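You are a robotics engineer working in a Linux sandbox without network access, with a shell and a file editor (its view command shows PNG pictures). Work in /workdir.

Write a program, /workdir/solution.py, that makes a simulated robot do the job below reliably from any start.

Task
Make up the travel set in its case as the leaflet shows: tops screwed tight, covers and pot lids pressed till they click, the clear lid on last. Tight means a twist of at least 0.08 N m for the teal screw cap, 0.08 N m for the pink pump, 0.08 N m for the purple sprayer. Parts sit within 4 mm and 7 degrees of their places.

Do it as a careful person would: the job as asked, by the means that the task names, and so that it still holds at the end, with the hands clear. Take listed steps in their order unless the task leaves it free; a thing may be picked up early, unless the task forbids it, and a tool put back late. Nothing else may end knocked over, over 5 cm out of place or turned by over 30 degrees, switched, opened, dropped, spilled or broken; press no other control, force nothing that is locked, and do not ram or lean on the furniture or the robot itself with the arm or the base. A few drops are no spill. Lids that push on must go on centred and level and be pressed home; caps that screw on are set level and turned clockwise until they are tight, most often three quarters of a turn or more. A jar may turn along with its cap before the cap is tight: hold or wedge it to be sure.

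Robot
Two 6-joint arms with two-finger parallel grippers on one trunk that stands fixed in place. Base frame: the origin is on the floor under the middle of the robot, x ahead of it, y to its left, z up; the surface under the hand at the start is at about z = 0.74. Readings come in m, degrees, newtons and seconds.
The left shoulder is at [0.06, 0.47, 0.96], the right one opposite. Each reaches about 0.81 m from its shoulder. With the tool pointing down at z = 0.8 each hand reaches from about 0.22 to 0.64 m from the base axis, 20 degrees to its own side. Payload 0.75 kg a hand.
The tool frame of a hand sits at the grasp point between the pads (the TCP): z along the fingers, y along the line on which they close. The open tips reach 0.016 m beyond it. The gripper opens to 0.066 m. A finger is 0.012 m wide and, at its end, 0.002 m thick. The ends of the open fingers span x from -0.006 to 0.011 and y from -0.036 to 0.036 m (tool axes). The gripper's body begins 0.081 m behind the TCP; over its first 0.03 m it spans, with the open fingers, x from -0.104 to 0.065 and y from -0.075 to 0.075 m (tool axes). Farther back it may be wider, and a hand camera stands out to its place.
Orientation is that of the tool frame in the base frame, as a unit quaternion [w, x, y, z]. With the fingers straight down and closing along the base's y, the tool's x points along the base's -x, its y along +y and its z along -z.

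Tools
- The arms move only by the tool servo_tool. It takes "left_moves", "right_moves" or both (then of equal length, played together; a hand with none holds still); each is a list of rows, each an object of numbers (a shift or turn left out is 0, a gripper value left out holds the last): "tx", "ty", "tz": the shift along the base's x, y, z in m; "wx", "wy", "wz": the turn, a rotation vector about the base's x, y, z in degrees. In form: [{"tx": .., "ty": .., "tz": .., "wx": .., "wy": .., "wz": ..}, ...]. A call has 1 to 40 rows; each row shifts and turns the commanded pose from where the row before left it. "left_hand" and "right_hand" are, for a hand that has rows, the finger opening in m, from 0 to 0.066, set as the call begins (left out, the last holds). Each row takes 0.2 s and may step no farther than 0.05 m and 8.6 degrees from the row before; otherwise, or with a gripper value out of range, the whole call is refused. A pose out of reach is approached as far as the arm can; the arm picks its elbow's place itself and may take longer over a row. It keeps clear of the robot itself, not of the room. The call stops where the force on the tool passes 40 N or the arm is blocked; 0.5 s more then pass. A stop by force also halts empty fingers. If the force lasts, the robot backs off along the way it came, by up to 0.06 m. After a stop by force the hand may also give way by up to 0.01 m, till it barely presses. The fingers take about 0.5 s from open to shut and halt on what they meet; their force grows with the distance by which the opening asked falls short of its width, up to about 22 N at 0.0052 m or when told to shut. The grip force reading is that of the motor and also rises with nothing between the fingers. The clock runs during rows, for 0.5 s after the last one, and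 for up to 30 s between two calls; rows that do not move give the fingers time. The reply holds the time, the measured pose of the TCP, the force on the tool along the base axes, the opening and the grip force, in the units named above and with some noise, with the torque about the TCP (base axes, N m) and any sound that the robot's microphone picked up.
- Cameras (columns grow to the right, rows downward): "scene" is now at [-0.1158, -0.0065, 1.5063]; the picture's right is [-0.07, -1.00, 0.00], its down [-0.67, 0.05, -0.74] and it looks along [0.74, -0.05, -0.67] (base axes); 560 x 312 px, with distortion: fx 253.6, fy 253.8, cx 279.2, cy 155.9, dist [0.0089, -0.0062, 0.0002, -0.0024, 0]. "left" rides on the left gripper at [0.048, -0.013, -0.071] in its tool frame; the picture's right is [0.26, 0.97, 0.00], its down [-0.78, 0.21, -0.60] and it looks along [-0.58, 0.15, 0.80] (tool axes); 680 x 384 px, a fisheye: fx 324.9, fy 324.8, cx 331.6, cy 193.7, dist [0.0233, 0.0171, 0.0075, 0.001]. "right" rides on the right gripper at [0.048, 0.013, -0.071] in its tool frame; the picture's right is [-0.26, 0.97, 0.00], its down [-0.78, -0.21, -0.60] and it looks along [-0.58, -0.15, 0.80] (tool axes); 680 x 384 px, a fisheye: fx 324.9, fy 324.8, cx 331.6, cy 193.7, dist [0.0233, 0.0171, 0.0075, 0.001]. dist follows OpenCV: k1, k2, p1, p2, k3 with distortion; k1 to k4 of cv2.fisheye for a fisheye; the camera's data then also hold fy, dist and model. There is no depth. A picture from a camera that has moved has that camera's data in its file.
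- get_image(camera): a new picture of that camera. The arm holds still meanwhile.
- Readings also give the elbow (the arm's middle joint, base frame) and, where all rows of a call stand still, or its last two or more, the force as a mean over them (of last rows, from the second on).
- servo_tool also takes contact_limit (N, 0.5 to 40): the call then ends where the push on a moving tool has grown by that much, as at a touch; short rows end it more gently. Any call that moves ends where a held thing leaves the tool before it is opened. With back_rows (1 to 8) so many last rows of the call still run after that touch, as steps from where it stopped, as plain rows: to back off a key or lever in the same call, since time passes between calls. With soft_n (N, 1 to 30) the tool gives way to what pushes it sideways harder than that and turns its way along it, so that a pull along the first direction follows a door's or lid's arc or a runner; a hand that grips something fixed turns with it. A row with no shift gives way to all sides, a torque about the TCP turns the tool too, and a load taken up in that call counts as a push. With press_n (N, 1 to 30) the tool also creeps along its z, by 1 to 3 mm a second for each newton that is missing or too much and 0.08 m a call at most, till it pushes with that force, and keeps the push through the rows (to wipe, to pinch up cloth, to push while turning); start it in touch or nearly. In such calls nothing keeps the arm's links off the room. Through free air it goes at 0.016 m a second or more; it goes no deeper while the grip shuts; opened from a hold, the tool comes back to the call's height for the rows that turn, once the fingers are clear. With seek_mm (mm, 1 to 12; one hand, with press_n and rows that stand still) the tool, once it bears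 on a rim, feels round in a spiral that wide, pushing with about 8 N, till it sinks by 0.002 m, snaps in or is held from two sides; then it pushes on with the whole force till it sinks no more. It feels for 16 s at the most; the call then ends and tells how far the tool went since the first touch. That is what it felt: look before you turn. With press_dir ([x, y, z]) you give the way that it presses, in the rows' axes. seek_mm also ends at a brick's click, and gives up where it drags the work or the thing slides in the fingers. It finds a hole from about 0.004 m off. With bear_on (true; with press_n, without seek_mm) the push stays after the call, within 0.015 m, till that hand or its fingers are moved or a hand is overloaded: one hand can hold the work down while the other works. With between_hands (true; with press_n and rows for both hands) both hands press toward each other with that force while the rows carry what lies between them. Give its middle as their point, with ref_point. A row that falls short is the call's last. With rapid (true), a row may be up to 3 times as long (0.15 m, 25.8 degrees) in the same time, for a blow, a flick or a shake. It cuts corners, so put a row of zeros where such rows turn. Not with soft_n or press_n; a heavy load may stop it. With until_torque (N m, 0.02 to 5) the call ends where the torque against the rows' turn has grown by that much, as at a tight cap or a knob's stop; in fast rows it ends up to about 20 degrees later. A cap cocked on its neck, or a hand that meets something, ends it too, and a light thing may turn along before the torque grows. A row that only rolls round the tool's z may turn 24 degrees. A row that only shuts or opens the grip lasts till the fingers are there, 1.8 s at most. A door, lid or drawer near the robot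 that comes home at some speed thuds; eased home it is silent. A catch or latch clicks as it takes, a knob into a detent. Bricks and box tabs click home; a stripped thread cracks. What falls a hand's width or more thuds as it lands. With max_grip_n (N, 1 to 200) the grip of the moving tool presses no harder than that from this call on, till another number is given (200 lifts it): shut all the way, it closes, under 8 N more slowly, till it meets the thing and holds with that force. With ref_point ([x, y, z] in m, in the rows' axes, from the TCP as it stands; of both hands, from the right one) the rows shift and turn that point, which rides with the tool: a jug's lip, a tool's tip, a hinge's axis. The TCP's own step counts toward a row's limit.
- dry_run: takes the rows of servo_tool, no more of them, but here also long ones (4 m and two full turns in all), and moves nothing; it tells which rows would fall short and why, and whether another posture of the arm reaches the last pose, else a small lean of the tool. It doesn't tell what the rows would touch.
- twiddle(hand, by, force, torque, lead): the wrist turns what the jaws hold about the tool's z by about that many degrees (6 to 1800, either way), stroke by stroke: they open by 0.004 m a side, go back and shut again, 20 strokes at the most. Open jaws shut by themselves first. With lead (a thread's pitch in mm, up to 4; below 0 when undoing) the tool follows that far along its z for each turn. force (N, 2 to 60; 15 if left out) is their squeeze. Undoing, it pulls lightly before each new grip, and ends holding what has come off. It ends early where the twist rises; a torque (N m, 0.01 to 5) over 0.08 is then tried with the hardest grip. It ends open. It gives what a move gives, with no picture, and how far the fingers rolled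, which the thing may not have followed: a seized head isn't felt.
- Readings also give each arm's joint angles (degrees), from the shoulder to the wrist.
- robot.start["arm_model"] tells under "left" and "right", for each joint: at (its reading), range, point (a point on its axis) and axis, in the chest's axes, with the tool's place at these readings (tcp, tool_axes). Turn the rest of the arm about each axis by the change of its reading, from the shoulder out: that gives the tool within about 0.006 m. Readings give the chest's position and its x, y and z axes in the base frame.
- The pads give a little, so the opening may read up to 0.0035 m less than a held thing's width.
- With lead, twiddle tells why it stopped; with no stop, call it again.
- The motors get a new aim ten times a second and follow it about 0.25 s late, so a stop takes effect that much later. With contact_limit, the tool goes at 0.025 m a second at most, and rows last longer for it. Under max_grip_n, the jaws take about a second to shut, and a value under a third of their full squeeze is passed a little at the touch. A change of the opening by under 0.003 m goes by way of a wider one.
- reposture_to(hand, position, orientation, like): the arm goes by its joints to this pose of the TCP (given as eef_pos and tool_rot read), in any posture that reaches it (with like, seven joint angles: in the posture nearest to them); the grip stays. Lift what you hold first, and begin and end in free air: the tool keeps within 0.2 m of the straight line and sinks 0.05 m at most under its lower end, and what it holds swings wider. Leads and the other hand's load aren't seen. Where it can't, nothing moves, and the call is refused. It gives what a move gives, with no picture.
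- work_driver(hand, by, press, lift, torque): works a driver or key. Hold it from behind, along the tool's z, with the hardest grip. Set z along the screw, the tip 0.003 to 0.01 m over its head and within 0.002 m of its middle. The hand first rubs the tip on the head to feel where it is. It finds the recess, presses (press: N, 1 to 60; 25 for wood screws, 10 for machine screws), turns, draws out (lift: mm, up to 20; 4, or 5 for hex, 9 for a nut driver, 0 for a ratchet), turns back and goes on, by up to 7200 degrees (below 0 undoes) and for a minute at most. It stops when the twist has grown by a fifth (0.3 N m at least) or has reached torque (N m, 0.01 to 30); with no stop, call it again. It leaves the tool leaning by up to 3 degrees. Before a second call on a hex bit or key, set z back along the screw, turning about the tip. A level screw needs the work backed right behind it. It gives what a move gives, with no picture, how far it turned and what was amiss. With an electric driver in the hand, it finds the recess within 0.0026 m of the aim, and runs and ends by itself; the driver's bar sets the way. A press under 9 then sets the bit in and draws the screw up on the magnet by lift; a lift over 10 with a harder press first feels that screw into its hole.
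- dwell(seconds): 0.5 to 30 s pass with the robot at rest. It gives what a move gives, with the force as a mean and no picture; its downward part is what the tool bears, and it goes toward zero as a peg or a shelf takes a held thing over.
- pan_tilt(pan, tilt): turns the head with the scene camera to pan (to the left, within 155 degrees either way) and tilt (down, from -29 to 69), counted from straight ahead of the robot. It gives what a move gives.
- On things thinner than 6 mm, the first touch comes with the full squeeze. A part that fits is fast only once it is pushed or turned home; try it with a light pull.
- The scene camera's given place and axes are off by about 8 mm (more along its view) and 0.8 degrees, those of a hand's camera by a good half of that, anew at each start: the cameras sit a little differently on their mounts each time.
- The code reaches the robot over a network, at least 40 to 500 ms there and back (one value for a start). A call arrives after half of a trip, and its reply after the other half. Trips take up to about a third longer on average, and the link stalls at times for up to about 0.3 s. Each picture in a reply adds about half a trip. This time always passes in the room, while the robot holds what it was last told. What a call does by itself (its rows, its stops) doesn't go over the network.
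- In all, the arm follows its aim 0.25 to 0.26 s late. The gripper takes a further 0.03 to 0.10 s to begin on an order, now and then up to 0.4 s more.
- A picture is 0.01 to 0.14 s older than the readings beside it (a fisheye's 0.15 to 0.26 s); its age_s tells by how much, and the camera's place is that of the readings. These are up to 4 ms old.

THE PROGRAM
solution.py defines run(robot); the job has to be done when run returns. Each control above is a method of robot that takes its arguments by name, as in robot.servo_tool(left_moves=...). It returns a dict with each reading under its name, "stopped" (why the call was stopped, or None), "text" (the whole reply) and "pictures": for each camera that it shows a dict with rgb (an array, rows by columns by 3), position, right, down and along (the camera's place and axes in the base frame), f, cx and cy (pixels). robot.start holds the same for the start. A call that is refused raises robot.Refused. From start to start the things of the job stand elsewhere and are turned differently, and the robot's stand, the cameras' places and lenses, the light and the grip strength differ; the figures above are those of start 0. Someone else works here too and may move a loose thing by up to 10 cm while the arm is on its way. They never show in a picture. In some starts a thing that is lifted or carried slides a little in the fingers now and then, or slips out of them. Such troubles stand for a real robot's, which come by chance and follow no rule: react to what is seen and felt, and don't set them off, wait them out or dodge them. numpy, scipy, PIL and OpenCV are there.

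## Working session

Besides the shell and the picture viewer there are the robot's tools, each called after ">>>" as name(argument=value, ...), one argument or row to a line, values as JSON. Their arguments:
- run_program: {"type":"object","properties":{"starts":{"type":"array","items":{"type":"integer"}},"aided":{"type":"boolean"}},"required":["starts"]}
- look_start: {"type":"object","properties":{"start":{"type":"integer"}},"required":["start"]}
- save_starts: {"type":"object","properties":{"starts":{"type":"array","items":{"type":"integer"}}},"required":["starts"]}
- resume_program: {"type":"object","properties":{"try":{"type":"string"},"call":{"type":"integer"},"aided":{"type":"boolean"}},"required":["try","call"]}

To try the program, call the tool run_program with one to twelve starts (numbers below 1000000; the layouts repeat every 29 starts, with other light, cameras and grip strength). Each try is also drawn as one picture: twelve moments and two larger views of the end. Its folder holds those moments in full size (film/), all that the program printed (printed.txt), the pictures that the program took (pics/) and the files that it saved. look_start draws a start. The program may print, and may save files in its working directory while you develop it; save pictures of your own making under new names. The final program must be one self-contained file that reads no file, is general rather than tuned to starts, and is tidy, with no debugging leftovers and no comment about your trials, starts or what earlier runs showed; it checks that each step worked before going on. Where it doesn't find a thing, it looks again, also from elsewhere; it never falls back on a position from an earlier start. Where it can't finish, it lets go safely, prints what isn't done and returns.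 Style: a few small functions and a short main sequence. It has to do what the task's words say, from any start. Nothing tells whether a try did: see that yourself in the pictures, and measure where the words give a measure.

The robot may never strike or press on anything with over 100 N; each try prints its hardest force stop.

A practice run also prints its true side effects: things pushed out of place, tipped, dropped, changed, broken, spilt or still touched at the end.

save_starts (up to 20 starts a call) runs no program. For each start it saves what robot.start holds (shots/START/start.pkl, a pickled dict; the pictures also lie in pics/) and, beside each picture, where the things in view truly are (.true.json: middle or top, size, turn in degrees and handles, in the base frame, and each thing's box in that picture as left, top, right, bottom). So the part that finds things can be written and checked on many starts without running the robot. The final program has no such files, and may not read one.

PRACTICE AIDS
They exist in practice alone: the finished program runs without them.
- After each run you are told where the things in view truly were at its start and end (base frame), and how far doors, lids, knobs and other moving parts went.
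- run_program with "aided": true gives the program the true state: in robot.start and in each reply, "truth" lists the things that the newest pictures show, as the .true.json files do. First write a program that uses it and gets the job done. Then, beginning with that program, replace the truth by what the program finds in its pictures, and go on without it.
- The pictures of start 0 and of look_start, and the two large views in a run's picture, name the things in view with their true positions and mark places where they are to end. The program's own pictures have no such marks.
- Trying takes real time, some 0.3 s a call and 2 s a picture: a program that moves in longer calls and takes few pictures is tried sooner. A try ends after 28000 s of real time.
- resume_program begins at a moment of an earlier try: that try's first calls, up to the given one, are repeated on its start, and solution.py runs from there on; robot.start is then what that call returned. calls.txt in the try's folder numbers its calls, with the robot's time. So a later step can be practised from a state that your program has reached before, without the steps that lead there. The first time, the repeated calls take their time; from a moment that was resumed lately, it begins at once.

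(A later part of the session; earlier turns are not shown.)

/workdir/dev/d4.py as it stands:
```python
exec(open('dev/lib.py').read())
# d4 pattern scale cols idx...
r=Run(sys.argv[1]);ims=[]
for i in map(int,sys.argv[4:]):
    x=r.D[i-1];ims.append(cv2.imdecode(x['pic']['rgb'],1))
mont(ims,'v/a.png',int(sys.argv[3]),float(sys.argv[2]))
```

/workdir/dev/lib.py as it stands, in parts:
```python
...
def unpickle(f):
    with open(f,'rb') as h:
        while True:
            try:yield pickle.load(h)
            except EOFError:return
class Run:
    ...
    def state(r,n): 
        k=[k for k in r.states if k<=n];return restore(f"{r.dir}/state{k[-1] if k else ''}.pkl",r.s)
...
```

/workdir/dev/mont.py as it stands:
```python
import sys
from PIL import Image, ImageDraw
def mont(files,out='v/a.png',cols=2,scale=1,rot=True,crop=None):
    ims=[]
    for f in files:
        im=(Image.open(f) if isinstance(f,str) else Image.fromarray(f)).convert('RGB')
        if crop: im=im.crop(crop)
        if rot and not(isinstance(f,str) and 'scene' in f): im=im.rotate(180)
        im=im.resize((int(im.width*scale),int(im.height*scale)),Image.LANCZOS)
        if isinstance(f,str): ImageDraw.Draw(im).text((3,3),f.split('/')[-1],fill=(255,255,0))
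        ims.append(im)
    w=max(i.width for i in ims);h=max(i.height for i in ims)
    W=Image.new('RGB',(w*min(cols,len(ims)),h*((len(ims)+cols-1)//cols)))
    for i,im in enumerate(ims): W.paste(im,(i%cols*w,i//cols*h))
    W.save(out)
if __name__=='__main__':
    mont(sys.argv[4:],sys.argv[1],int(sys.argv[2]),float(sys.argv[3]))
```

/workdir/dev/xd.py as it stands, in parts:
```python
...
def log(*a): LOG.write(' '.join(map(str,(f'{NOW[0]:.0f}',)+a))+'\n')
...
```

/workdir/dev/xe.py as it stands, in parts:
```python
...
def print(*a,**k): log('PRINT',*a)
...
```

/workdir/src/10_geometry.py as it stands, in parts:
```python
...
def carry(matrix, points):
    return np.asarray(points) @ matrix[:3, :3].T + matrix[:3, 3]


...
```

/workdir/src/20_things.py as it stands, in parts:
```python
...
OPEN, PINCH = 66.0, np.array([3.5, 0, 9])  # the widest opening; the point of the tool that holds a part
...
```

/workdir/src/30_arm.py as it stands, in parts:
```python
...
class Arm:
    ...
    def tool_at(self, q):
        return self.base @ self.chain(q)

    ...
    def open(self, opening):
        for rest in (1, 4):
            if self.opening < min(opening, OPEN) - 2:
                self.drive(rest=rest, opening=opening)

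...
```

```bash
cd /workdir && dev/mk 1 && echo ok
```

```text
ok
```

>>> run_program(
  starts=[67,68,69,70,71,72,73,74,75,76],
  aided=true,
)

```text
start 67: the program ran to its end; ended at 1452 s after 955 calls; force stops 0; side effects: none; picture: runs/047_start67/film.png
truly, at the start (base frame, m): teal travel bottle middle [0.347, 0.284, 0.79], turned 20.0 degrees; pink travel bottle middle [0.308, 0.474, 0.79], turned 58.0 degrees; purple travel bottle middle [0.308, 0.536, 0.782], turned 2.0 degrees; yellow travel pot middle [0.332, 0.165, 0.768], turned 95.0 degrees; green travel pot middle [0.316, 0.016, 0.768], turned 175.0 degrees; clear case lid middle [0.515, 0.456, 0.816], turned 63.0 degrees; teal screw cap middle [0.431, -0.122, 0.757], turned 17.0 degrees; purple sprayer middle [0.471, -0.184, 0.76], turned 165.0 degrees; pink pump cover middle [0.504, -0.285, 0.753], turned 5.0 degrees; purple sprayer cover middle [0.446, -0.001, 0.762], turned -177.0 degrees; yellow pot lid middle [0.588, -0.056, 0.756], turned -9.0 degrees; green pot lid middle [0.58, -0.252, 0.756], turned 154.0 degrees; travel case middle [0.495, 0.118, 0.764], turned -90.0 degrees; brown felt board middle [0.455, 0.118, 0.771], turned -90.0 degrees; travel set leaflet middle [0.776, 0.117, 0.873], turned -91.0 degrees
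truly, at the end (base frame, m): teal travel bottle middle [0.522, 0.174, 0.796], turned -92.0 degrees; pink travel bottle middle [0.522, 0.118, 0.796], turned -91.0 degrees; purple travel bottle middle [0.521, 0.061, 0.796], turned -92.0 degrees; green travel pot middle [0.465, 0.086, 0.786], turned 168.0 degrees; clear case lid middle [0.495, 0.117, 0.832], turned 89.0 degrees; teal screw cap middle [0.522, 0.174, 0.832], turned 84.0 degrees; pink pump middle [0.522, 0.118, 0.82], turned 139.0 degrees; purple sprayer middle [0.521, 0.061, 0.82], turned 116.0 degrees; pink pump cover middle [0.522, 0.118, 0.855], turned 137.0 degrees; purple sprayer cover middle [0.521, 0.061, 0.855], turned -128.0 degrees; yellow pot lid middle [0.466, 0.149, 0.805], turned 54.0 degrees; green pot lid middle [0.465, 0.086, 0.805], turned 56.0 degrees
truly, parts that move: pedal bin lid turns from 0 (shut) to 94 (open) degrees: -0 at the start, -0 to -0 on the way, -0 at the end

start 68: the program ran to its end; ended at 1371 s after 907 calls; force stops 0; side effects: none; picture: runs/047_start68/film.png
truly, at the start (base frame, m): teal travel bottle middle [0.431, 0.17, 0.79], turned -78.0 degrees; pink travel bottle middle [0.355, 0.482, 0.782], turned -14.0 degrees; purple travel bottle middle [0.443, 0.223, 0.79], turned -175.0 degrees; yellow travel pot middle [0.541, 0.155, 0.768], turned 136.0 degrees; green travel pot middle [0.305, -0.129, 0.768], turned 0.0 degrees; clear case lid middle [0.511, 0.404, 0.816], turned 77.0 degrees; teal screw cap middle [0.444, -0.402, 0.749], turned -9.0 degrees; pink pump middle [0.605, 0.006, 0.76], turned -168.0 degrees; purple sprayer middle [0.452, -0.189, 0.76], turned -27.0 degrees; pink pump cover middle [0.639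, -0.144, 0.753], turned 99.0 degrees; purple sprayer cover middle [0.552, -0.15, 0.762], turned 161.0 degrees; yellow pot lid middle [0.502, -0.308, 0.756], turned 38.0 degrees; green pot lid middle [0.581, -0.371, 0.754], turned 121.0 degrees; travel case middle [0.495, 0.018, 0.764], turned -90.0 degrees; brown felt board middle [0.455, 0.018, 0.771], turned -90.0 degrees; pink t-shirt middle [0.734, -0.506, 0.781], its own corners (two of the hem, then the upper outer ends) [[0.815, -0.51, 0.745], [0.729, -0.529, 0.746], [0.713, -0.424, 0.755], [0.792, -0.565, 0.75]], the middle of its top edge [0.639, -0.453, 0.746], 16% lying open
truly, at the end (base frame, m): teal travel bottle middle [0.522, 0.075, 0.796], turned -90.0 degrees; pink travel bottle middle [0.523, 0.019, 0.796], turned -89.0 degrees; purple travel bottle middle [0.524, -0.036, 0.796], turned -90.0 degrees; yellow travel pot middle [0.467, 0.051, 0.786], turned -155.0 degrees; green travel pot middle [0.469, -0.014, 0.786], turned 23.0 degrees; clear case lid middle [0.496, 0.018, 0.832], turned -89.0 degrees; teal screw cap middle [0.522, 0.075, 0.832], turned -47.0 degrees; pink pump middle [0.523, 0.019, 0.82], turned 101.0 degrees; purple sprayer middle [0.524, -0.036, 0.82], turned -178.0 degrees; pink pump cover middle [0.523, 0.019, 0.855], turned 27.0 degrees; purple sprayer cover middle [0.524, -0.036, 0.855], turned -165.0 degrees; yellow pot lid middle [0.467, 0.051, 0.805], turned 128.0 degrees; green pot lid middle [0.469, -0.014, 0.805], turned -120.0 degrees
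truly, parts that move: pedal bin lid turns from 0 (shut) to 94 (open) degrees: -0 at the start, -0 to -0 on the way, -0 at the end

start 69: the program ran to its end; ended at 1498 s after 914 calls; force stops 0; side effects: none; picture: runs/047_start69/film.png
truly, at the start (base frame, m): teal travel bottle middle [0.385, 0.193, 0.79], turned -99.0 degrees; pink travel bottle middle [0.316, 0.37, 0.79], turned -103.0 degrees; purple travel bottle middle [0.427, 0.597, 0.782], turned -117.0 degrees; yellow travel pot middle [0.534, -0.028, 0.768], turned -75.0 degrees; green travel pot middle [0.499, -0.093, 0.768], turned 34.0 degrees; clear case lid middle [0.501, 0.366, 0.816], turned -34.0 degrees; teal screw cap middle [0.36, 0.031, 0.757], turned 113.0 degrees; pink pump middle [0.43, -0.056, 0.76], turned -24.0 degrees; purple sprayer middle [0.443, -0.124, 0.76], turned 109.0 degrees; pink pump cover middle [0.335, -0.032, 0.762], turned -74.0 degrees; purple sprayer cover middle [0.317, -0.243, 0.762], turned -164.0 degrees; yellow pot lid middle [0.724, -0.202, 0.748], turned -5.0 degrees; green pot lid middle [0.473, -0.224, 0.756], turned 173.0 degrees; travel case middle [0.495, 0.118, 0.764], turned -90.0 degrees; brown felt board middle [0.455, 0.118, 0.771], turned -90.0 degrees; travel set leaflet middle [0.756, 0.131, 0.873], turned -89.0 degrees
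truly, at the end (base frame, m): teal travel bottle middle [0.524, 0.167, 0.796], turned -90.0 degrees; pink travel bottle middle [0.527, 0.111, 0.796], turned -89.0 degrees; purple travel bottle middle [0.529, 0.055, 0.796], turned -89.0 degrees; green travel pot middle [0.472, 0.076, 0.786], turned 115.0 degrees; clear case lid middle [0.499, 0.11, 0.832], turned 92.0 degrees; teal screw cap middle [0.524, 0.167, 0.832], turned -15.0 degrees; pink pump middle [0.527, 0.111, 0.82], turned 122.0 degrees; purple sprayer middle [0.529, 0.055, 0.82], turned 178.0 degrees; pink pump cover middle [0.527, 0.111, 0.855], turned 41.0 degrees; purple sprayer cover middle [0.529, 0.055, 0.855], turned 123.0 degrees; yellow pot lid middle [0.469, 0.14, 0.805], turned -178.0 degrees; green pot lid middle [0.472, 0.076, 0.805], turned -121.0 degrees
truly, parts that move: pedal bin lid turns from 0 (shut) to 94 (open) degrees: -0 at the start, -0 to -0 on the way, -0 at the end

start 70: the program ran to its end; ended at 1094 s after 824 calls; force stops 0; side effects: none; picture: runs/047_start70/film.png
truly, at the start (base frame, m): teal travel bottle middle [0.348, 0.134, 0.79], turned 28.0 degrees; pink travel bottle middle [0.318, 0.353, 0.79], turned 28.0 degrees; purple travel bottle middle [0.357, -0.032, 0.79], turned -169.0 degrees; yellow travel pot middle [0.389, 0.307, 0.768], turned 41.0 degrees; green travel pot middle [0.315, 0.253, 0.768], turned 127.0 degrees; clear case lid middle [0.547, 0.312, 0.816], turned -80.0 degrees; teal screw cap middle [0.314, -0.346, 0.757], turned 103.0 degrees; pink pump middle [0.286, -0.117, 0.757], turned 17.0 degrees; purple sprayer middle [0.402, -0.107, 0.76], turned -110.0 degrees; pink pump cover middle [0.549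, -0.181, 0.762], turned 114.0 degrees; purple sprayer cover middle [0.314, -0.203, 0.762], turned 117.0 degrees; yellow pot lid middle [0.727, -0.33, 0.748], turned -17.0 degrees; green pot lid middle [0.482, -0.333, 0.756], turned 31.0 degrees; travel case middle [0.495, 0.018, 0.764], turned -90.0 degrees; brown felt board middle [0.455, 0.018, 0.771], turned -90.0 degrees
truly, at the end (base frame, m): teal travel bottle middle [0.524, 0.074, 0.796], turned -93.0 degrees; pink travel bottle middle [0.524, 0.018, 0.796], turned -91.0 degrees; purple travel bottle middle [0.522, -0.038, 0.796], turned -92.0 degrees; yellow travel pot middle [0.469, 0.051, 0.786], turned 20.0 degrees; green travel pot middle [0.467, -0.013, 0.786], turned -131.0 degrees; clear case lid middle [0.497, 0.018, 0.832], turned -91.0 degrees; teal screw cap middle [0.524, 0.074, 0.832], turned -5.0 degrees; pink pump middle [0.524, 0.018, 0.82], turned 56.0 degrees; purple sprayer middle [0.522, -0.038, 0.82], turned 89.0 degrees; pink pump cover middle [0.524, 0.018, 0.855], turned -137.0 degrees; purple sprayer cover middle [0.522, -0.038, 0.855], turned 172.0 degrees; yellow pot lid middle [0.469, 0.051, 0.805], turned 17.0 degrees; green pot lid middle [0.467, -0.013, 0.805], turned 93.0 degrees
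truly, parts that move: pedal bin lid turns from 0 (shut) to 94 (open) degrees: -0 at the start, -0 to -0 on the way, -0 at the end

start 71: the program ran to its end; ended at 1413 s after 819 calls; force stops 0; side effects: none; picture: runs/047_start71/film.png
truly, at the start (base frame, m): teal travel bottle middle [0.438, 0.265, 0.79], turned 176.0 degrees; pink travel bottle middle [0.318, 0.446, 0.757], turned -11.0 degrees; purple travel bottle middle [0.321, 0.153, 0.79], turned -61.0 degrees; yellow travel pot middle [0.29, 0.278, 0.766], turned -70.0 degrees; green travel pot middle [0.41, 0.211, 0.768], turned 93.0 degrees; clear case lid middle [0.517, 0.396, 0.816], turned 5.0 degrees; teal screw cap middle [0.315, -0.05, 0.757], turned -60.0 degrees; pink pump middle [0.367, 0.048, 0.76], turned 127.0 degrees; purple sprayer middle [0.519, -0.312, 0.76], turned 150.0 degrees; pink pump cover middle [0.314, -0.31, 0.762], turned -133.0 degrees; purple sprayer cover middle [0.488, -0.387, 0.753], turned -171.0 degrees; yellow pot lid middle [0.441, -0.375, 0.753], turned 105.0 degrees; green pot lid middle [0.358, -0.12, 0.756], turned 54.0 degrees; travel case middle [0.495, 0.018, 0.764], turned -90.0 degrees; brown felt board middle [0.455, 0.018, 0.771], turned -90.0 degrees; travel set leaflet middle [0.743, -0.006, 0.873], turned -94.0 degrees
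truly, at the end (base frame, m): teal travel bottle middle [0.521, 0.073, 0.796], turned -94.0 degrees; pink travel bottle middle [0.52, 0.017, 0.796], turned -93.0 degrees; purple travel bottle middle [0.518, -0.038, 0.796], turned -92.0 degrees; yellow travel pot middle [0.465, 0.051, 0.786], turned 126.0 degrees; green travel pot middle [0.462, -0.012, 0.786], turned 50.0 degrees; clear case lid middle [0.492, 0.018, 0.832], turned -92.0 degrees; teal screw cap middle [0.521, 0.073, 0.832], turned -112.0 degrees; pink pump middle [0.52, 0.017, 0.82], turned -5.0 degrees; purple sprayer middle [0.518, -0.038, 0.82], turned 83.0 degrees; pink pump cover middle [0.52, 0.017, 0.855], turned 172.0 degrees; purple sprayer cover middle [0.518, -0.038, 0.855], turned -170.0 degrees; yellow pot lid middle [0.465, 0.051, 0.805], turned -127.0 degrees; green pot lid middle [0.462, -0.012, 0.805], turned -29.0 degrees
truly, parts that move: pedal bin lid turns from 0 (shut) to 94 (open) degrees: -0 at the start, -0 to -0 on the way, -0 at the end

start 72: the program ran to its end; ended at 1338 s after 939 calls; force stops 0; side effects: none; picture: runs/047_start72/film.png
truly, at the start (base frame, m): teal travel bottle middle [0.417, 0.15, 0.79], turned -33.0 degrees; pink travel bottle middle [0.361, 0.248, 0.79], turned -5.0 degrees; purple travel bottle middle [0.338, 0.466, 0.763], turned -175.0 degrees; yellow travel pot middle [0.399, 0.306, 0.768], turned 61.0 degrees; green travel pot middle [0.335, -0.08, 0.768], turned 104.0 degrees; clear case lid middle [0.541, 0.245, 0.816], turned 82.0 degrees; teal screw cap middle [0.281, -0.303, 0.753], turned -98.0 degrees; pink pump middle [0.584, -0.155, 0.76], turned -157.0 degrees; purple sprayer middle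 [0.501, -0.129, 0.76], turned -49.0 degrees; pink pump cover middle [0.314, -0.238, 0.762], turned -148.0 degrees; purple sprayer cover middle [0.309, -0.142, 0.762], turned -92.0 degrees; yellow pot lid middle [0.446, -0.189, 0.756], turned 12.0 degrees; green pot lid middle [0.547, -0.37, 0.754], turned -46.0 degrees; travel case middle [0.495, 0.018, 0.764], turned -90.0 degrees; brown felt board middle [0.455, 0.018, 0.771], turned -90.0 degrees
truly, at the end (base frame, m): teal travel bottle middle [0.525, 0.073, 0.796], turned -94.0 degrees; pink travel bottle middle [0.523, 0.017, 0.796], turned -93.0 degrees; purple travel bottle middle [0.52, -0.038, 0.796], turned -93.0 degrees; yellow travel pot middle [0.468, 0.052, 0.786], turned -15.0 degrees; green travel pot middle [0.465, -0.013, 0.786], turned 172.0 degrees; clear case lid middle [0.496, 0.019, 0.832], turned 87.0 degrees; teal screw cap middle [0.525, 0.073, 0.832], turned 156.0 degrees; pink pump middle [0.523, 0.017, 0.82], turned 69.0 degrees; purple sprayer middle [0.52, -0.038, 0.82], turned 62.0 degrees; pink pump cover middle [0.523, 0.017, 0.855], turned 158.0 degrees; purple sprayer cover middle [0.52, -0.038, 0.855], turned -152.0 degrees; yellow pot lid middle [0.468, 0.052, 0.805], turned -47.0 degrees; green pot lid middle [0.465, -0.013, 0.805], turned 51.0 degrees
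truly, parts that move: pedal bin lid turns from 0 (shut) to 94 (open) degrees: -0 at the start, -0 to -0 on the way, -0 at the end

start 73: the program ran to its end; ended at 1145 s after 827 calls; force stops 0; side effects: none; picture: runs/047_start73/film.png
truly, at the start (base frame, m): teal travel bottle middle [0.321, 0.113, 0.79], turned -29.0 degrees; pink travel bottle middle [0.414, 0.155, 0.79], turned 41.0 degrees; purple travel bottle middle [0.353, 0.03, 0.79], turned 138.0 degrees; yellow travel pot middle [0.423, 0.219, 0.768], turned -105.0 degrees; green travel pot middle [0.51, -0.187, 0.768], turned 177.0 degrees; clear case lid middle [0.505, 0.405, 0.816], turned 110.0 degrees; teal screw cap middle [0.29, -0.247, 0.753], turned -3.0 degrees; pink pump middle [0.716, -0.309, 0.753], turned 17.0 degrees; purple sprayer middle [0.576, -0.34, 0.76], turned 81.0 degrees; pink pump cover middle [0.56, -0.149, 0.762], turned -154.0 degrees; purple sprayer cover middle [0.36, -0.318, 0.762], turned -141.0 degrees; yellow pot lid middle [0.338, -0.383, 0.748], turned 60.0 degrees; green pot lid middle [0.449, -0.333, 0.756], turned -70.0 degrees; travel case middle [0.495, 0.018, 0.764], turned -90.0 degrees; brown felt board middle [0.455, 0.018, 0.771], turned -90.0 degrees; travel set leaflet middle [0.773, 0.087, 0.873], turned -85.0 degrees
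truly, at the end (base frame, m): teal travel bottle middle [0.523, 0.073, 0.796], turned -93.0 degrees; pink travel bottle middle [0.522, 0.017, 0.796], turned -92.0 degrees; purple travel bottle middle [0.521, -0.039, 0.796], turned -91.0 degrees; yellow travel pot middle [0.467, 0.051, 0.786], turned 5.0 degrees; green travel pot middle [0.466, -0.013, 0.786], turned -129.0 degrees; clear case lid middle [0.495, 0.017, 0.832], turned -91.0 degrees; teal screw cap middle [0.523, 0.073, 0.832], turned -123.0 degrees; pink pump middle [0.522, 0.017, 0.82], turned 157.0 degrees; purple sprayer middle [0.521, -0.039, 0.82], turned 76.0 degrees; pink pump cover middle [0.522, 0.017, 0.855], turned -121.0 degrees; purple sprayer cover middle [0.521, -0.039, 0.855], turned -178.0 degrees; yellow pot lid middle [0.467, 0.051, 0.805], turned 7.0 degrees; green pot lid middle [0.466, -0.013, 0.805], turned -128.0 degrees

start 74: the program ran to its end; ended at 1333 s after 906 calls; force stops 0; side effects: none; picture: runs/047_start74/film.png
truly, at the start (base frame, m): teal travel bottle middle [0.378, 0.388, 0.79], turned -93.0 degrees; pink travel bottle middle [0.31, 0.313, 0.79], turned -148.0 degrees; purple travel bottle middle [0.291, 0.535, 0.757], turned 71.0 degrees; yellow travel pot middle [0.402, 0.46, 0.765], turned -163.0 degrees; green travel pot middle [0.275, -0.024, 0.768], turned 44.0 degrees; clear case lid middle [0.475, 0.323, 0.816], turned -90.0 degrees; teal screw cap middle [0.552, 0.005, 0.757], turned 77.0 degrees; pink pump middle [0.472, -0.142, 0.76], turned 123.0 degrees; purple sprayer middle [0.565, -0.062, 0.753], turned 59.0 degrees; pink pump cover middle [0.515, -0.337, 0.753], turned -178.0 degrees; purple sprayer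 cover middle [0.585, -0.198, 0.753], turned 90.0 degrees; yellow pot lid middle [0.331, -0.191, 0.756], turned 175.0 degrees; green pot lid middle [0.347, -0.273, 0.756], turned -171.0 degrees; brown felt board middle [0.405, 0.068, 0.771], turned -90.0 degrees; travel case middle [0.445, 0.068, 0.764], turned -90.0 degrees; travel set leaflet middle [0.717, 0.136, 0.873], turned -91.0 degrees
truly, at the end (base frame, m): teal travel bottle middle [0.469, 0.124, 0.796], turned -92.0 degrees; pink travel bottle middle [0.47, 0.068, 0.796], turned -91.0 degrees; purple travel bottle middle [0.47, 0.012, 0.796], turned -90.0 degrees; yellow travel pot middle [0.414, 0.1, 0.786], turned 157.0 degrees; green travel pot middle [0.414, 0.036, 0.786], turned -155.0 degrees; clear case lid middle [0.443, 0.068, 0.832], turned -90.0 degrees; teal screw cap middle [0.469, 0.124, 0.832], turned 53.0 degrees; pink pump middle [0.47, 0.068, 0.82], turned 158.0 degrees; purple sprayer middle [0.47, 0.012, 0.82], turned 29.0 degrees; pink pump cover middle [0.47, 0.068, 0.855], turned 7.0 degrees; purple sprayer cover middle [0.47, 0.012, 0.855], turned 45.0 degrees; yellow pot lid middle [0.414, 0.1, 0.805], turned -114.0 degrees; green pot lid middle [0.414, 0.036, 0.805], turned 105.0 degrees

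start 75: the program ran to its end; ended at 1615 s after 920 calls; force stops 0; side effects: none; picture: runs/047_start75/film.png
truly, at the start (base frame, m): teal travel bottle middle [0.506, 0.19, 0.79], turned 117.0 degrees; pink travel bottle middle [0.405, 0.395, 0.79], turned -17.0 degrees; purple travel bottle middle [0.305, 0.387, 0.79], turned 171.0 degrees; yellow travel pot middle [0.32, -0.092, 0.768], turned -64.0 degrees; green travel pot middle [0.302, 0.225, 0.768], turned -15.0 degrees; clear case lid middle [0.586, 0.352, 0.814], turned 110.0 degrees; teal screw cap middle [0.395, -0.064, 0.757], turned 13.0 degrees; pink pump middle [0.535, -0.447, 0.758], turned -167.0 degrees; purple sprayer middle [0.559, -0.16, 0.76], turned 10.0 degrees; pink pump cover middle [0.633, -0.194, 0.753], turned -90.0 degrees; purple sprayer cover middle [0.476, -0.12, 0.762], turned -102.0 degrees; yellow pot lid middle [0.615, -0.022, 0.755], turned 83.0 degrees; green pot lid middle [0.442, -0.223, 0.756], turned 85.0 degrees; travel case middle [0.495, 0.018, 0.764], turned -90.0 degrees; brown felt board middle [0.455, 0.018, 0.771], turned -90.0 degrees; travel set leaflet middle [0.752, 0.016, 0.873], turned -89.0 degrees
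truly, at the end (base frame, m): teal travel bottle middle [0.525, 0.075, 0.796], turned -90.0 degrees; pink travel bottle middle [0.525, 0.019, 0.796], turned -91.0 degrees; purple travel bottle middle [0.525, -0.037, 0.796], turned -91.0 degrees; yellow travel pot middle [0.468, 0.05, 0.786], turned -43.0 degrees; green travel pot middle [0.469, -0.013, 0.786], turned 81.0 degrees; clear case lid middle [0.499, 0.019, 0.832], turned 90.0 degrees; teal screw cap middle [0.525, 0.075, 0.832], turned 11.0 degrees; pink pump middle [0.525, 0.019, 0.82], turned -9.0 degrees; purple sprayer middle [0.525, -0.037, 0.82], turned -161.0 degrees; pink pump cover middle [0.525, 0.019, 0.855], turned -62.0 degrees; purple sprayer cover middle [0.525, -0.037, 0.855], turned -136.0 degrees; yellow pot lid middle [0.468, 0.05, 0.805], turned 109.0 degrees; green pot lid middle [0.469, -0.013, 0.805], turned 176.0 degrees

start 76: the program ran to its end; ended at 1450 s after 1024 calls; force stops 0; side effects: none; picture: runs/047_start76/film.png
truly, at the start (base frame, m): teal travel bottle middle [0.552, 0.237, 0.79], turned -145.0 degrees; pink travel bottle middle [0.351, 0.262, 0.79], turned 123.0 degrees; purple travel bottle middle [0.333, 0.486, 0.782], turned 98.0 degrees; yellow travel pot middle [0.602, 0.076, 0.768], turned -80.0 degrees; green travel pot middle [0.379, 0.026, 0.768], turned -101.0 degrees; clear case lid middle [0.496, 0.425, 0.816], turned 38.0 degrees; teal screw cap middle [0.628, -0.274, 0.752], turned -99.0 degrees; pink pump middle [0.482, -0.219, 0.76], turned -5.0 degrees; purple sprayer middle [0.305, -0.05, 0.765], turned 167.0 degrees; pink pump cover middle [0.343, -0.343, 0.753], turned -175.0 degrees; purple sprayer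 cover middle [0.415, -0.239, 0.762], turned -81.0 degrees; yellow pot lid middle [0.551, -0.319, 0.754], turned 27.0 degrees; green pot lid middle [0.478, -0.328, 0.752], turned -31.0 degrees; travel case middle [0.495, 0.068, 0.764], turned -90.0 degrees; brown felt board middle [0.455, 0.068, 0.771], turned -90.0 degrees
truly, at the end (base frame, m): teal travel bottle middle [0.526, 0.134, 0.796], turned -92.0 degrees; pink travel bottle middle [0.51, 0.076, 0.797], turned 162.0 degrees; purple travel bottle middle [0.52, 0.023, 0.796], turned -93.0 degrees; yellow travel pot middle [0.469, 0.114, 0.786], turned -49.0 degrees; green travel pot middle [0.465, 0.049, 0.786], turned -142.0 degrees; clear case lid middle [0.496, 0.081, 0.832], turned 86.0 degrees; teal screw cap middle [0.526, 0.134, 0.832], turned 132.0 degrees; pink pump middle [0.482, 0.079, 0.797], turned 83.0 degrees; purple sprayer middle [0.52, 0.023, 0.82], turned 73.0 degrees; pink pump cover middle [0.343, -0.343, 0.753], turned -175.0 degrees; purple sprayer cover middle [0.52, 0.023, 0.855], turned -13.0 degrees; yellow pot lid middle [0.469, 0.114, 0.805], turned 151.0 degrees; green pot lid middle [0.465, 0.049, 0.805], turned 95.0 degrees
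truly, parts that move: pedal bin lid turns from 0 (shut) to 94 (open) degrees: -0 at the start, -0 to -0 on the way, -0 at the end
```

```bash
cd /workdir && dev/sm
```

```text
--- runs/047_start67
157 OFF yellow pot lid [-0.1 0.5 0.4] tilt 0 7 dy 0
310 PRINT A setback with the teal screw cap: the teal screw cap is not where it was.
615 sink False [0.1 1.5 21.7 0 -0.9 -0.2]
1449 PRINT The travel set is made up.
1452 end cpu 100
--- runs/047_start68
829 OFFSEAT purple sprayer #100 0.86/111 [5.5 1.2 5.7 4.7 -0.2 0]
1367 PRINT The travel set is made up.
1371 end cpu 108
--- runs/047_start69
1259 sink False [0.2 0.3 12.1 0.2 -0.4 0.4]
1494 PRINT The travel set is made up.
1498 end cpu 51
--- runs/047_start70
1090 PRINT The travel set is made up.
1094 end cpu 46
--- runs/047_start71
1408 PRINT The travel set is made up.
1413 end cpu 70
--- runs/047_start72
1334 PRINT The travel set is made up.
1338 end cpu 119
--- runs/047_start73
1142 PRINT The travel set is made up.
1145 end cpu 68
--- runs/047_start74
549 PRINT A setback with the pink pump: the fingers do not get round the pink pump.
1330 PRINT The travel set is made up.
1333 end cpu 152
--- runs/047_start75
1610 PRINT The travel set is made up.
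1615 end cpu 77
--- runs/047_start76
192 OFF yellow pot lid [-1 0.1 0.4] tilt 20 5 dy 0
641 PRINT A setback with the pink pump: the pink pump does not screw on.
657 PRINT A setback with the pink pump: the pink pump does not screw on.
672 PRINT A setback with the pink pump: the pink pump does not screw on.
693 PRINT A setback with the pink pump: the pink pump does not screw on.
710 PRINT A setback with the pink pump: the pink pump does not screw on.
728 PRINT A setback with the pink pump: the pink pump does not screw on.
746 PRINT A setback with the pink pump: the pink pump does not screw on.
761 PRINT A setback with the pink pump: the pink pump does not screw on.
782 PRINT A setback with the pink pump: the pink pump does not screw on.
797 PRINT A setback with the pink pump: the pink pump does not screw on.
797 PRINT A setback with the pink pump: dev limit.
797 FAILED the pink pump could not be fitted
994 SKIPPED pink cover
1154 OFFSEAT green pot #144 0.02/1 [0 0.1 -0.6 -0.2 0.1 0]
1250 sink False [1.3 0.6 11.7 -1 1.4 0.1]
1269 sink False [1 0.5 11.6 -0.5 0.8 -0.3]
1303 sink False [1.7 -0.4 4.8 0.8 -1.1 -0.2]
1306 press False [-3.2 3 -2.8]
1447 PRINT The travel set is made up.
1450 end cpu 109
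```

```bash
cd /workdir && dev/L 047_start76 215 330 150 | head -40; echo ...; dev/L 047_start76 490 660 170
```

```text
221 refit #49 [-0.2 0.9 0 0 0 1.2] 1.00/62 ERR [0.3 0.7 -0] t0/0
223 refit #50 [0 -0.1 0 0 0 0.3] 1.00/99 ERR [0.3 0.7 -0] t0/0
231 check_hold #51 [-0.5 0.9 0.5 -0.5 -1 0.1] 0.98/93 w33.6 ERR [0.3 0.3 -1] t1/0
231 sight_seat [0 0.4 -0.1 0.1 -0.1 -0] 0.98/203
233 check_hold #52 [-0.5 0.2 0.3 -0.1 -0.2 0.1] 0.97/92 w33.6 ERR [1.3 0.2 -1.1] t1/1
233 sight_seat [0.2 0.2 -0.2 0 -0.2 0] 0.97/203
248 sink True [1.5 0 0.5 -0.5 0.1 0]
248 path -0.4,1.0,1.8 -0.7,1.2,0.6 -1.0,1.7,-0.0 -1.6,1.6,-1.0 1.2,-1.4,-1.0 0.4,-0.7,-1.0 0.2,-0.5,-1.2 0.9,-0.4,-1.5 0.9,0.0,-2.9 0.7,0.7,-2.9 0.3,1
255 onseat teal bottle #53 1.00/96 [1.5 -0.3 -0.7 0 -0.5 -0.1]
255 == pink bottle call 142
255 approach pink bottle L50 a-20 l20>20 c7
258 refit #54 [0.2 -0.1 0 0 0 0.8] 1.00/63 ERR [0.2 -0.1 0] t0/0
259 refit #55 [0 0 0 0 0 -0.2] 1.00/63 ERR [0.1 0 -0] t0/0
271 check_hold #56 [0.2 0.3 0.3 0 0 0.1] 0.97/34 w33.7 ERR [0.2 -0.9 -0.4] t0/1
271 sight_seat [-0.3 0 0 0 0 0.2] 1.00/221
273 check_hold #57 [-0.2 0.1 0.2 0 0 0] 0.94/33 w33.7 ERR [-0.1 -0.3 -0.6] t0/0
273 sight_seat [-0.8 0.1 0.1 -0.1 0 0.1] 0.99/205
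290 sink True [0.5 -0.3 -0.1 -0.3 0 -0.2]
290 path 0.2,-0.7,3.4 -0.0,-0.4,2.4 -2.0,1.1,-1.2 -0.6,0.8,-1.6 -0.7,1.0,-1.8 -0.7,1.1,-2.4 1.8,-0.1,-2.1 -0.1,0.8,-3.1
297 onseat pink bottle #58 1.00/95 [2.2 0.3 0.5 -0.2 -2.1 0.4]
297 == purple bottle call 179
297 approach purple bottle L50 a0 l0>0 c13 @350,256,t0
302 refit #59 [0.1 0.3 0 0 0 0.5] 1.00/118 ERR [-0.3 1 0] t0/0
304 refit #60 [0.4 0 0 0 0 -0.3] 1.00/121 ERR [0.1 1 -0] t0/0
309 set_down 
314 check_hold #61 [-0.5 0.3 -0.4 -0.1 -0.5 -0] 0.97/105 w33.9 ERR [0.3 -0.3 -0.6] t0/0
321 == purple bottle call 195
321 approach purple bottle L50 a-30 l30>30 c8
327 refit #62 [0.9 -0.5 0.9 0 -0.2 -1.4] 1.00/119 ERR [-0.1 -0.7 -0] t0/0
329 refit #63 [-0.1 0.2 0 0 0 0.8] 1.00/124 ERR [-0.2 -0.6 -0] t0/0
...
491 stroke [-1.1 0.8 -1.4 1 -0.4 -162.4] w24.7
500 sight_seat [-0.2 -0.1 -0.1 -0.1 0 0.1] 0.91/86 0.74/20
509 stroke [0.4 2.4 -1.1 0.1 -0.9 -162.1] w23.9
518 sight_seat [-0.2 0.2 -0.2 0 0 -0] 0.93/88 0.75/21
524 !! stopped in row 13 (left hand): the torque grew by the amount asked; the commanded pose is now the measured one
524 stroke [0.6 0.6 -0.5 0 -0.3 -70] w24.9
529 sight_seat [0.2 0.1 0.1 0 0 0] 0.92/87 0.70/19
536 !! stopped in row 7 (left hand): the torque grew by the amount asked; the commanded pose is now the measured one
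536 stroke [-0.6 -0.2 -0.8 -0.1 0 -11.4] w24.7
540 find_case_again 
542 == pink pump call 330
542 approach pink pump R10 a60 l28>60 c13
553 refit #85 [-0.2 0.2 0 0 0 0] 0.95/184 ERR [-1.2 -0.2 0.8] t88/88
555 refit #86 [0.2 0 0 0 0 -0.1] 0.91/183 ERR [-1 -0.2 0.8] t88/88
566 check_hold #87 [-0.8 -0.1 0 -0.1 -1.2 0.1] 0.77/76 w24.5 ERR [1.5 -0.1 -0] t1/1
566 sight_seat [0 0 0 0 0 0] 0.00/0 0.00/0
584 sink True [-0.4 -2.2 21.6 -0.2 0.7 -0.5]
584 path 1.1,1.1,4.9 -0.5,-0.6,1.0 0.1,-0.7,1.2 0.1,-1.1,-1.8 -0.4,-0.9,-2.3 -0.6,-0.1,-4.8 -0.7,-0.1,-4.9
584 check_hold #88 [0 -0.1 0.6 0 1.1 0.1] 0.91/63 w24.5 ERR [1.6 -0.8 -0.1] t2/2
584 sight_seat [0.4 0 -0.3 0.1 0 -0.1] 1.00/8 0.92/71
598 sink True [0.7 -0.7 5.8 0.1 0.8 -0.4]
598 path 0.9,0.2,5.8 0.7,0.0,3.5 -1.0,-0.3,-2.0 -0.8,0.2,-1.7 -0.0,-0.7,-2.8 0.2,0.6,-2.9 0.3,2.0,-2.3
602 onseat pink pump #89 0.99/92 [0.4 0.2 5.6 0.1 0.6 -0]
602 == pink pump call 381
611 sight_seat [0.8 -0.3 0 0 0 -0.2] 1.00/137 0.63/31
622 stroke [8.5 -1.2 13.2 1.9 -1.7 -156.2] w23.8
631 sight_seat [2.8 -1.7 0 0 0 -0.4] 0.76/100 0.06/2
636 recover 
638 find_case_again 
641 PRINT A setback with the pink pump: the pink pump does not screw on.
641 == pink pump call 400
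646 sight_seat [1.6 -0.4 0 0 0 -0.1] 0.84/108 0.04/2
651 recover 
654 find_case_again 
657 PRINT A setback with the pink pump: the pink pump does not screw on.
657 == pink pump call 409
```

```bash
cd /workdir && cat > dev/k5.py <<'E'
exec(open('dev/lib.py').read())
pat,t0,t1=sys.argv[1],float(sys.argv[2]),float(sys.argv[3])
r=Run(pat);n=max(int(l.split()[-1]) for l in open(r.dir+'/log.txt') if ' == ' in l and int(l.split()[0])<=t0);sc,arms=r.state(n)
for d in unpickle(r.dir+'/drives.pkl'):
    if t0<=d['t']<=t1:
        a=arms[d['side']=='right'];T=a.tool_at(d['reading']+a.offsets);G=a.tool_at(d['goal']+a.offsets);A=a.tool_at(d['aim']+a.offsets);k=d['calls'][-1] if d['calls'] else {}
        by=[b for b in d['by'] if b not in('move','mv','g','glide','mm')][0]
        print(f"{d['t']:.0f}",d['side'][0],by,carry(T,PINCH).round(1),'g',(carry(G,PINCH)-carry(T,PINCH)).round(1),'a',(carry(A,PINCH)-carry(T,PINCH)).round(1),k.get(a.side+'_hand',''),d['reading'].round(),(d['aim']-d['reading']).round(1),d['stopped'][:30])
E
python dev/k5.py 047_start76 602 640; python dev/d4.py 047_start76 0.9 2 89 90 91 92
```

```text
602 r release [468.5  61.2 868.1] g [-1.7  1.   1.1] a [-2.3  6.  30.2] 0.066 [ 65.  50.  65. -76.  43.  96.] [ 0.4 -2.7  0.2 -0.1 -0.2  0.3] 
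608 r travel [ 299.2 -470.  1030.2] g [-2.7 -0.   0.8] a [-3.6 -0.8  5.6]  [  1. -21. 115.  -5.  86.  -0.] [-0.7 -1.2 -0.1  0.6  0.7 -0.8] 
611 l travel [493.3  61.8 876. ] g [ 3.3  3.4 -0. ] a [ 4.  -1.5 14.3] 0.066 [ 52.  58.  33. -25.  86.  90.] [-0.  -1.1 -0.4 -0.6 -0.3  0.3] 
613 l screw [517.6  80.2 833.5] g [-0.3 -4.2  3.5] a [ 3.3 -4.2 14.1] 0.042 [ 49.  61.  35. -26.  81.  91.] [-0.  -0.8 -1.1  0.2  0.1 -0.2] 
614 l settle [520.4  76.6 840.1] g [-3.1 -0.1 -3.5] a [-1.5 -5.4 11. ]  [ 49.  62.  32. -26.  82.  90.] [ 0.4 -0.9 -0.4 -0.   0.1 -0.1] 
615 l settle [517.4  75.1 837.4] g [-2.6  0.8 -3.4] a [-0.5 -5.9 25.5]  [ 50.  62.  33. -26.  82.  91.] [ 0.4 -2.8  0.7 -0.1 -0.2  0.7] 
616 l shut_on [516.8  73.8 838.7] g [-1.9  2.1 -4.6] a [ 0.2 -4.5 24.2] 0.0 [ 50.  62.  33. -26.  82.  91.] [ 0.3 -2.7  0.9 -0.3 -0.3  0.5] 
622 l screw [525.3  72.6 851.9] g [-11.3   2.9 -18.5] a [ -6.7   3.7 -10.4]  [ 30.  65.  25.  35.  86. -89.] [ 0.1 -1.7  5.3 -0.3 -1.8 -1.6] 
623 l screw [532.4  68.7 896.8] g [ -7.1   3.9 -44.9] a [ -2.    3.6 -30. ]  [ 30.  64.  19.  34.  89. -87.] [-0.3 -0.   5.8  0.4 -3.2 -1.8] 
624 l open [532.5  68.9 905.8] g [ -7.2   3.7 -53.9] a [ -2.2   3.4 -39. ] 0.042 [ 30.  63.  18.  34.  90. -86.] [-0.2  0.5  6.5  0.4 -3.8 -2.3] 
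631 l screw [520.   74.4 840.7] g [-2.7  1.6 -3.7] a [-1.6 -4.4 10.6]  [ 49.  61.  34. -25.  81.  90.] [ 0.4 -1.   0.  -0.2  0.1  0.7] 
632 l screw [520.   73.9 837.4] g [ 0.1  0.4 -0.4] a [ 1.3 -5.3 14.2] 0.042 [ 49.  62.  32. -25.  82.  89.] [ 0.3 -1.  -0.6 -0.3 -0.1  0.2] 
634 l shut_on [519.4  74.8 834.2] g [ 0.7 -0.6  2.9] a [ 2.  -6.3 17.6] 0.0 [ 49.  63.  32. -26.  82.  89.] [ 0.2 -1.2 -0.9  0.  -0.  -0. ] 
636 l shut_on [520.3  73.9 836.9] g [-0.2  0.2  0.3] a [ 1.1 -5.5 14.9] 0.0 [ 49.  63.  32. -26.  82.  89.] [ 0.2 -1.2 -0.5  0.  -0.1 -0. ] 
637 l open [520.9  73.8 834.6] g [-0.8  0.3  2.5] a [ 0.5 -5.4 17.2] 0.0123 [ 49.  63.  32. -26.  82.  89.] [ 0.2 -1.3 -0.7  0.2  0.3  0.1] 
638 l recover [515.8  80.1 884.6] g [-0.2  0.1  0. ] a [ 0.5 -4.7 29.7]  [ 49.  57.  34. -26.  85.  87.] [ 0.2 -2.4 -0.9 -0.   0.5 -0.4] 
```

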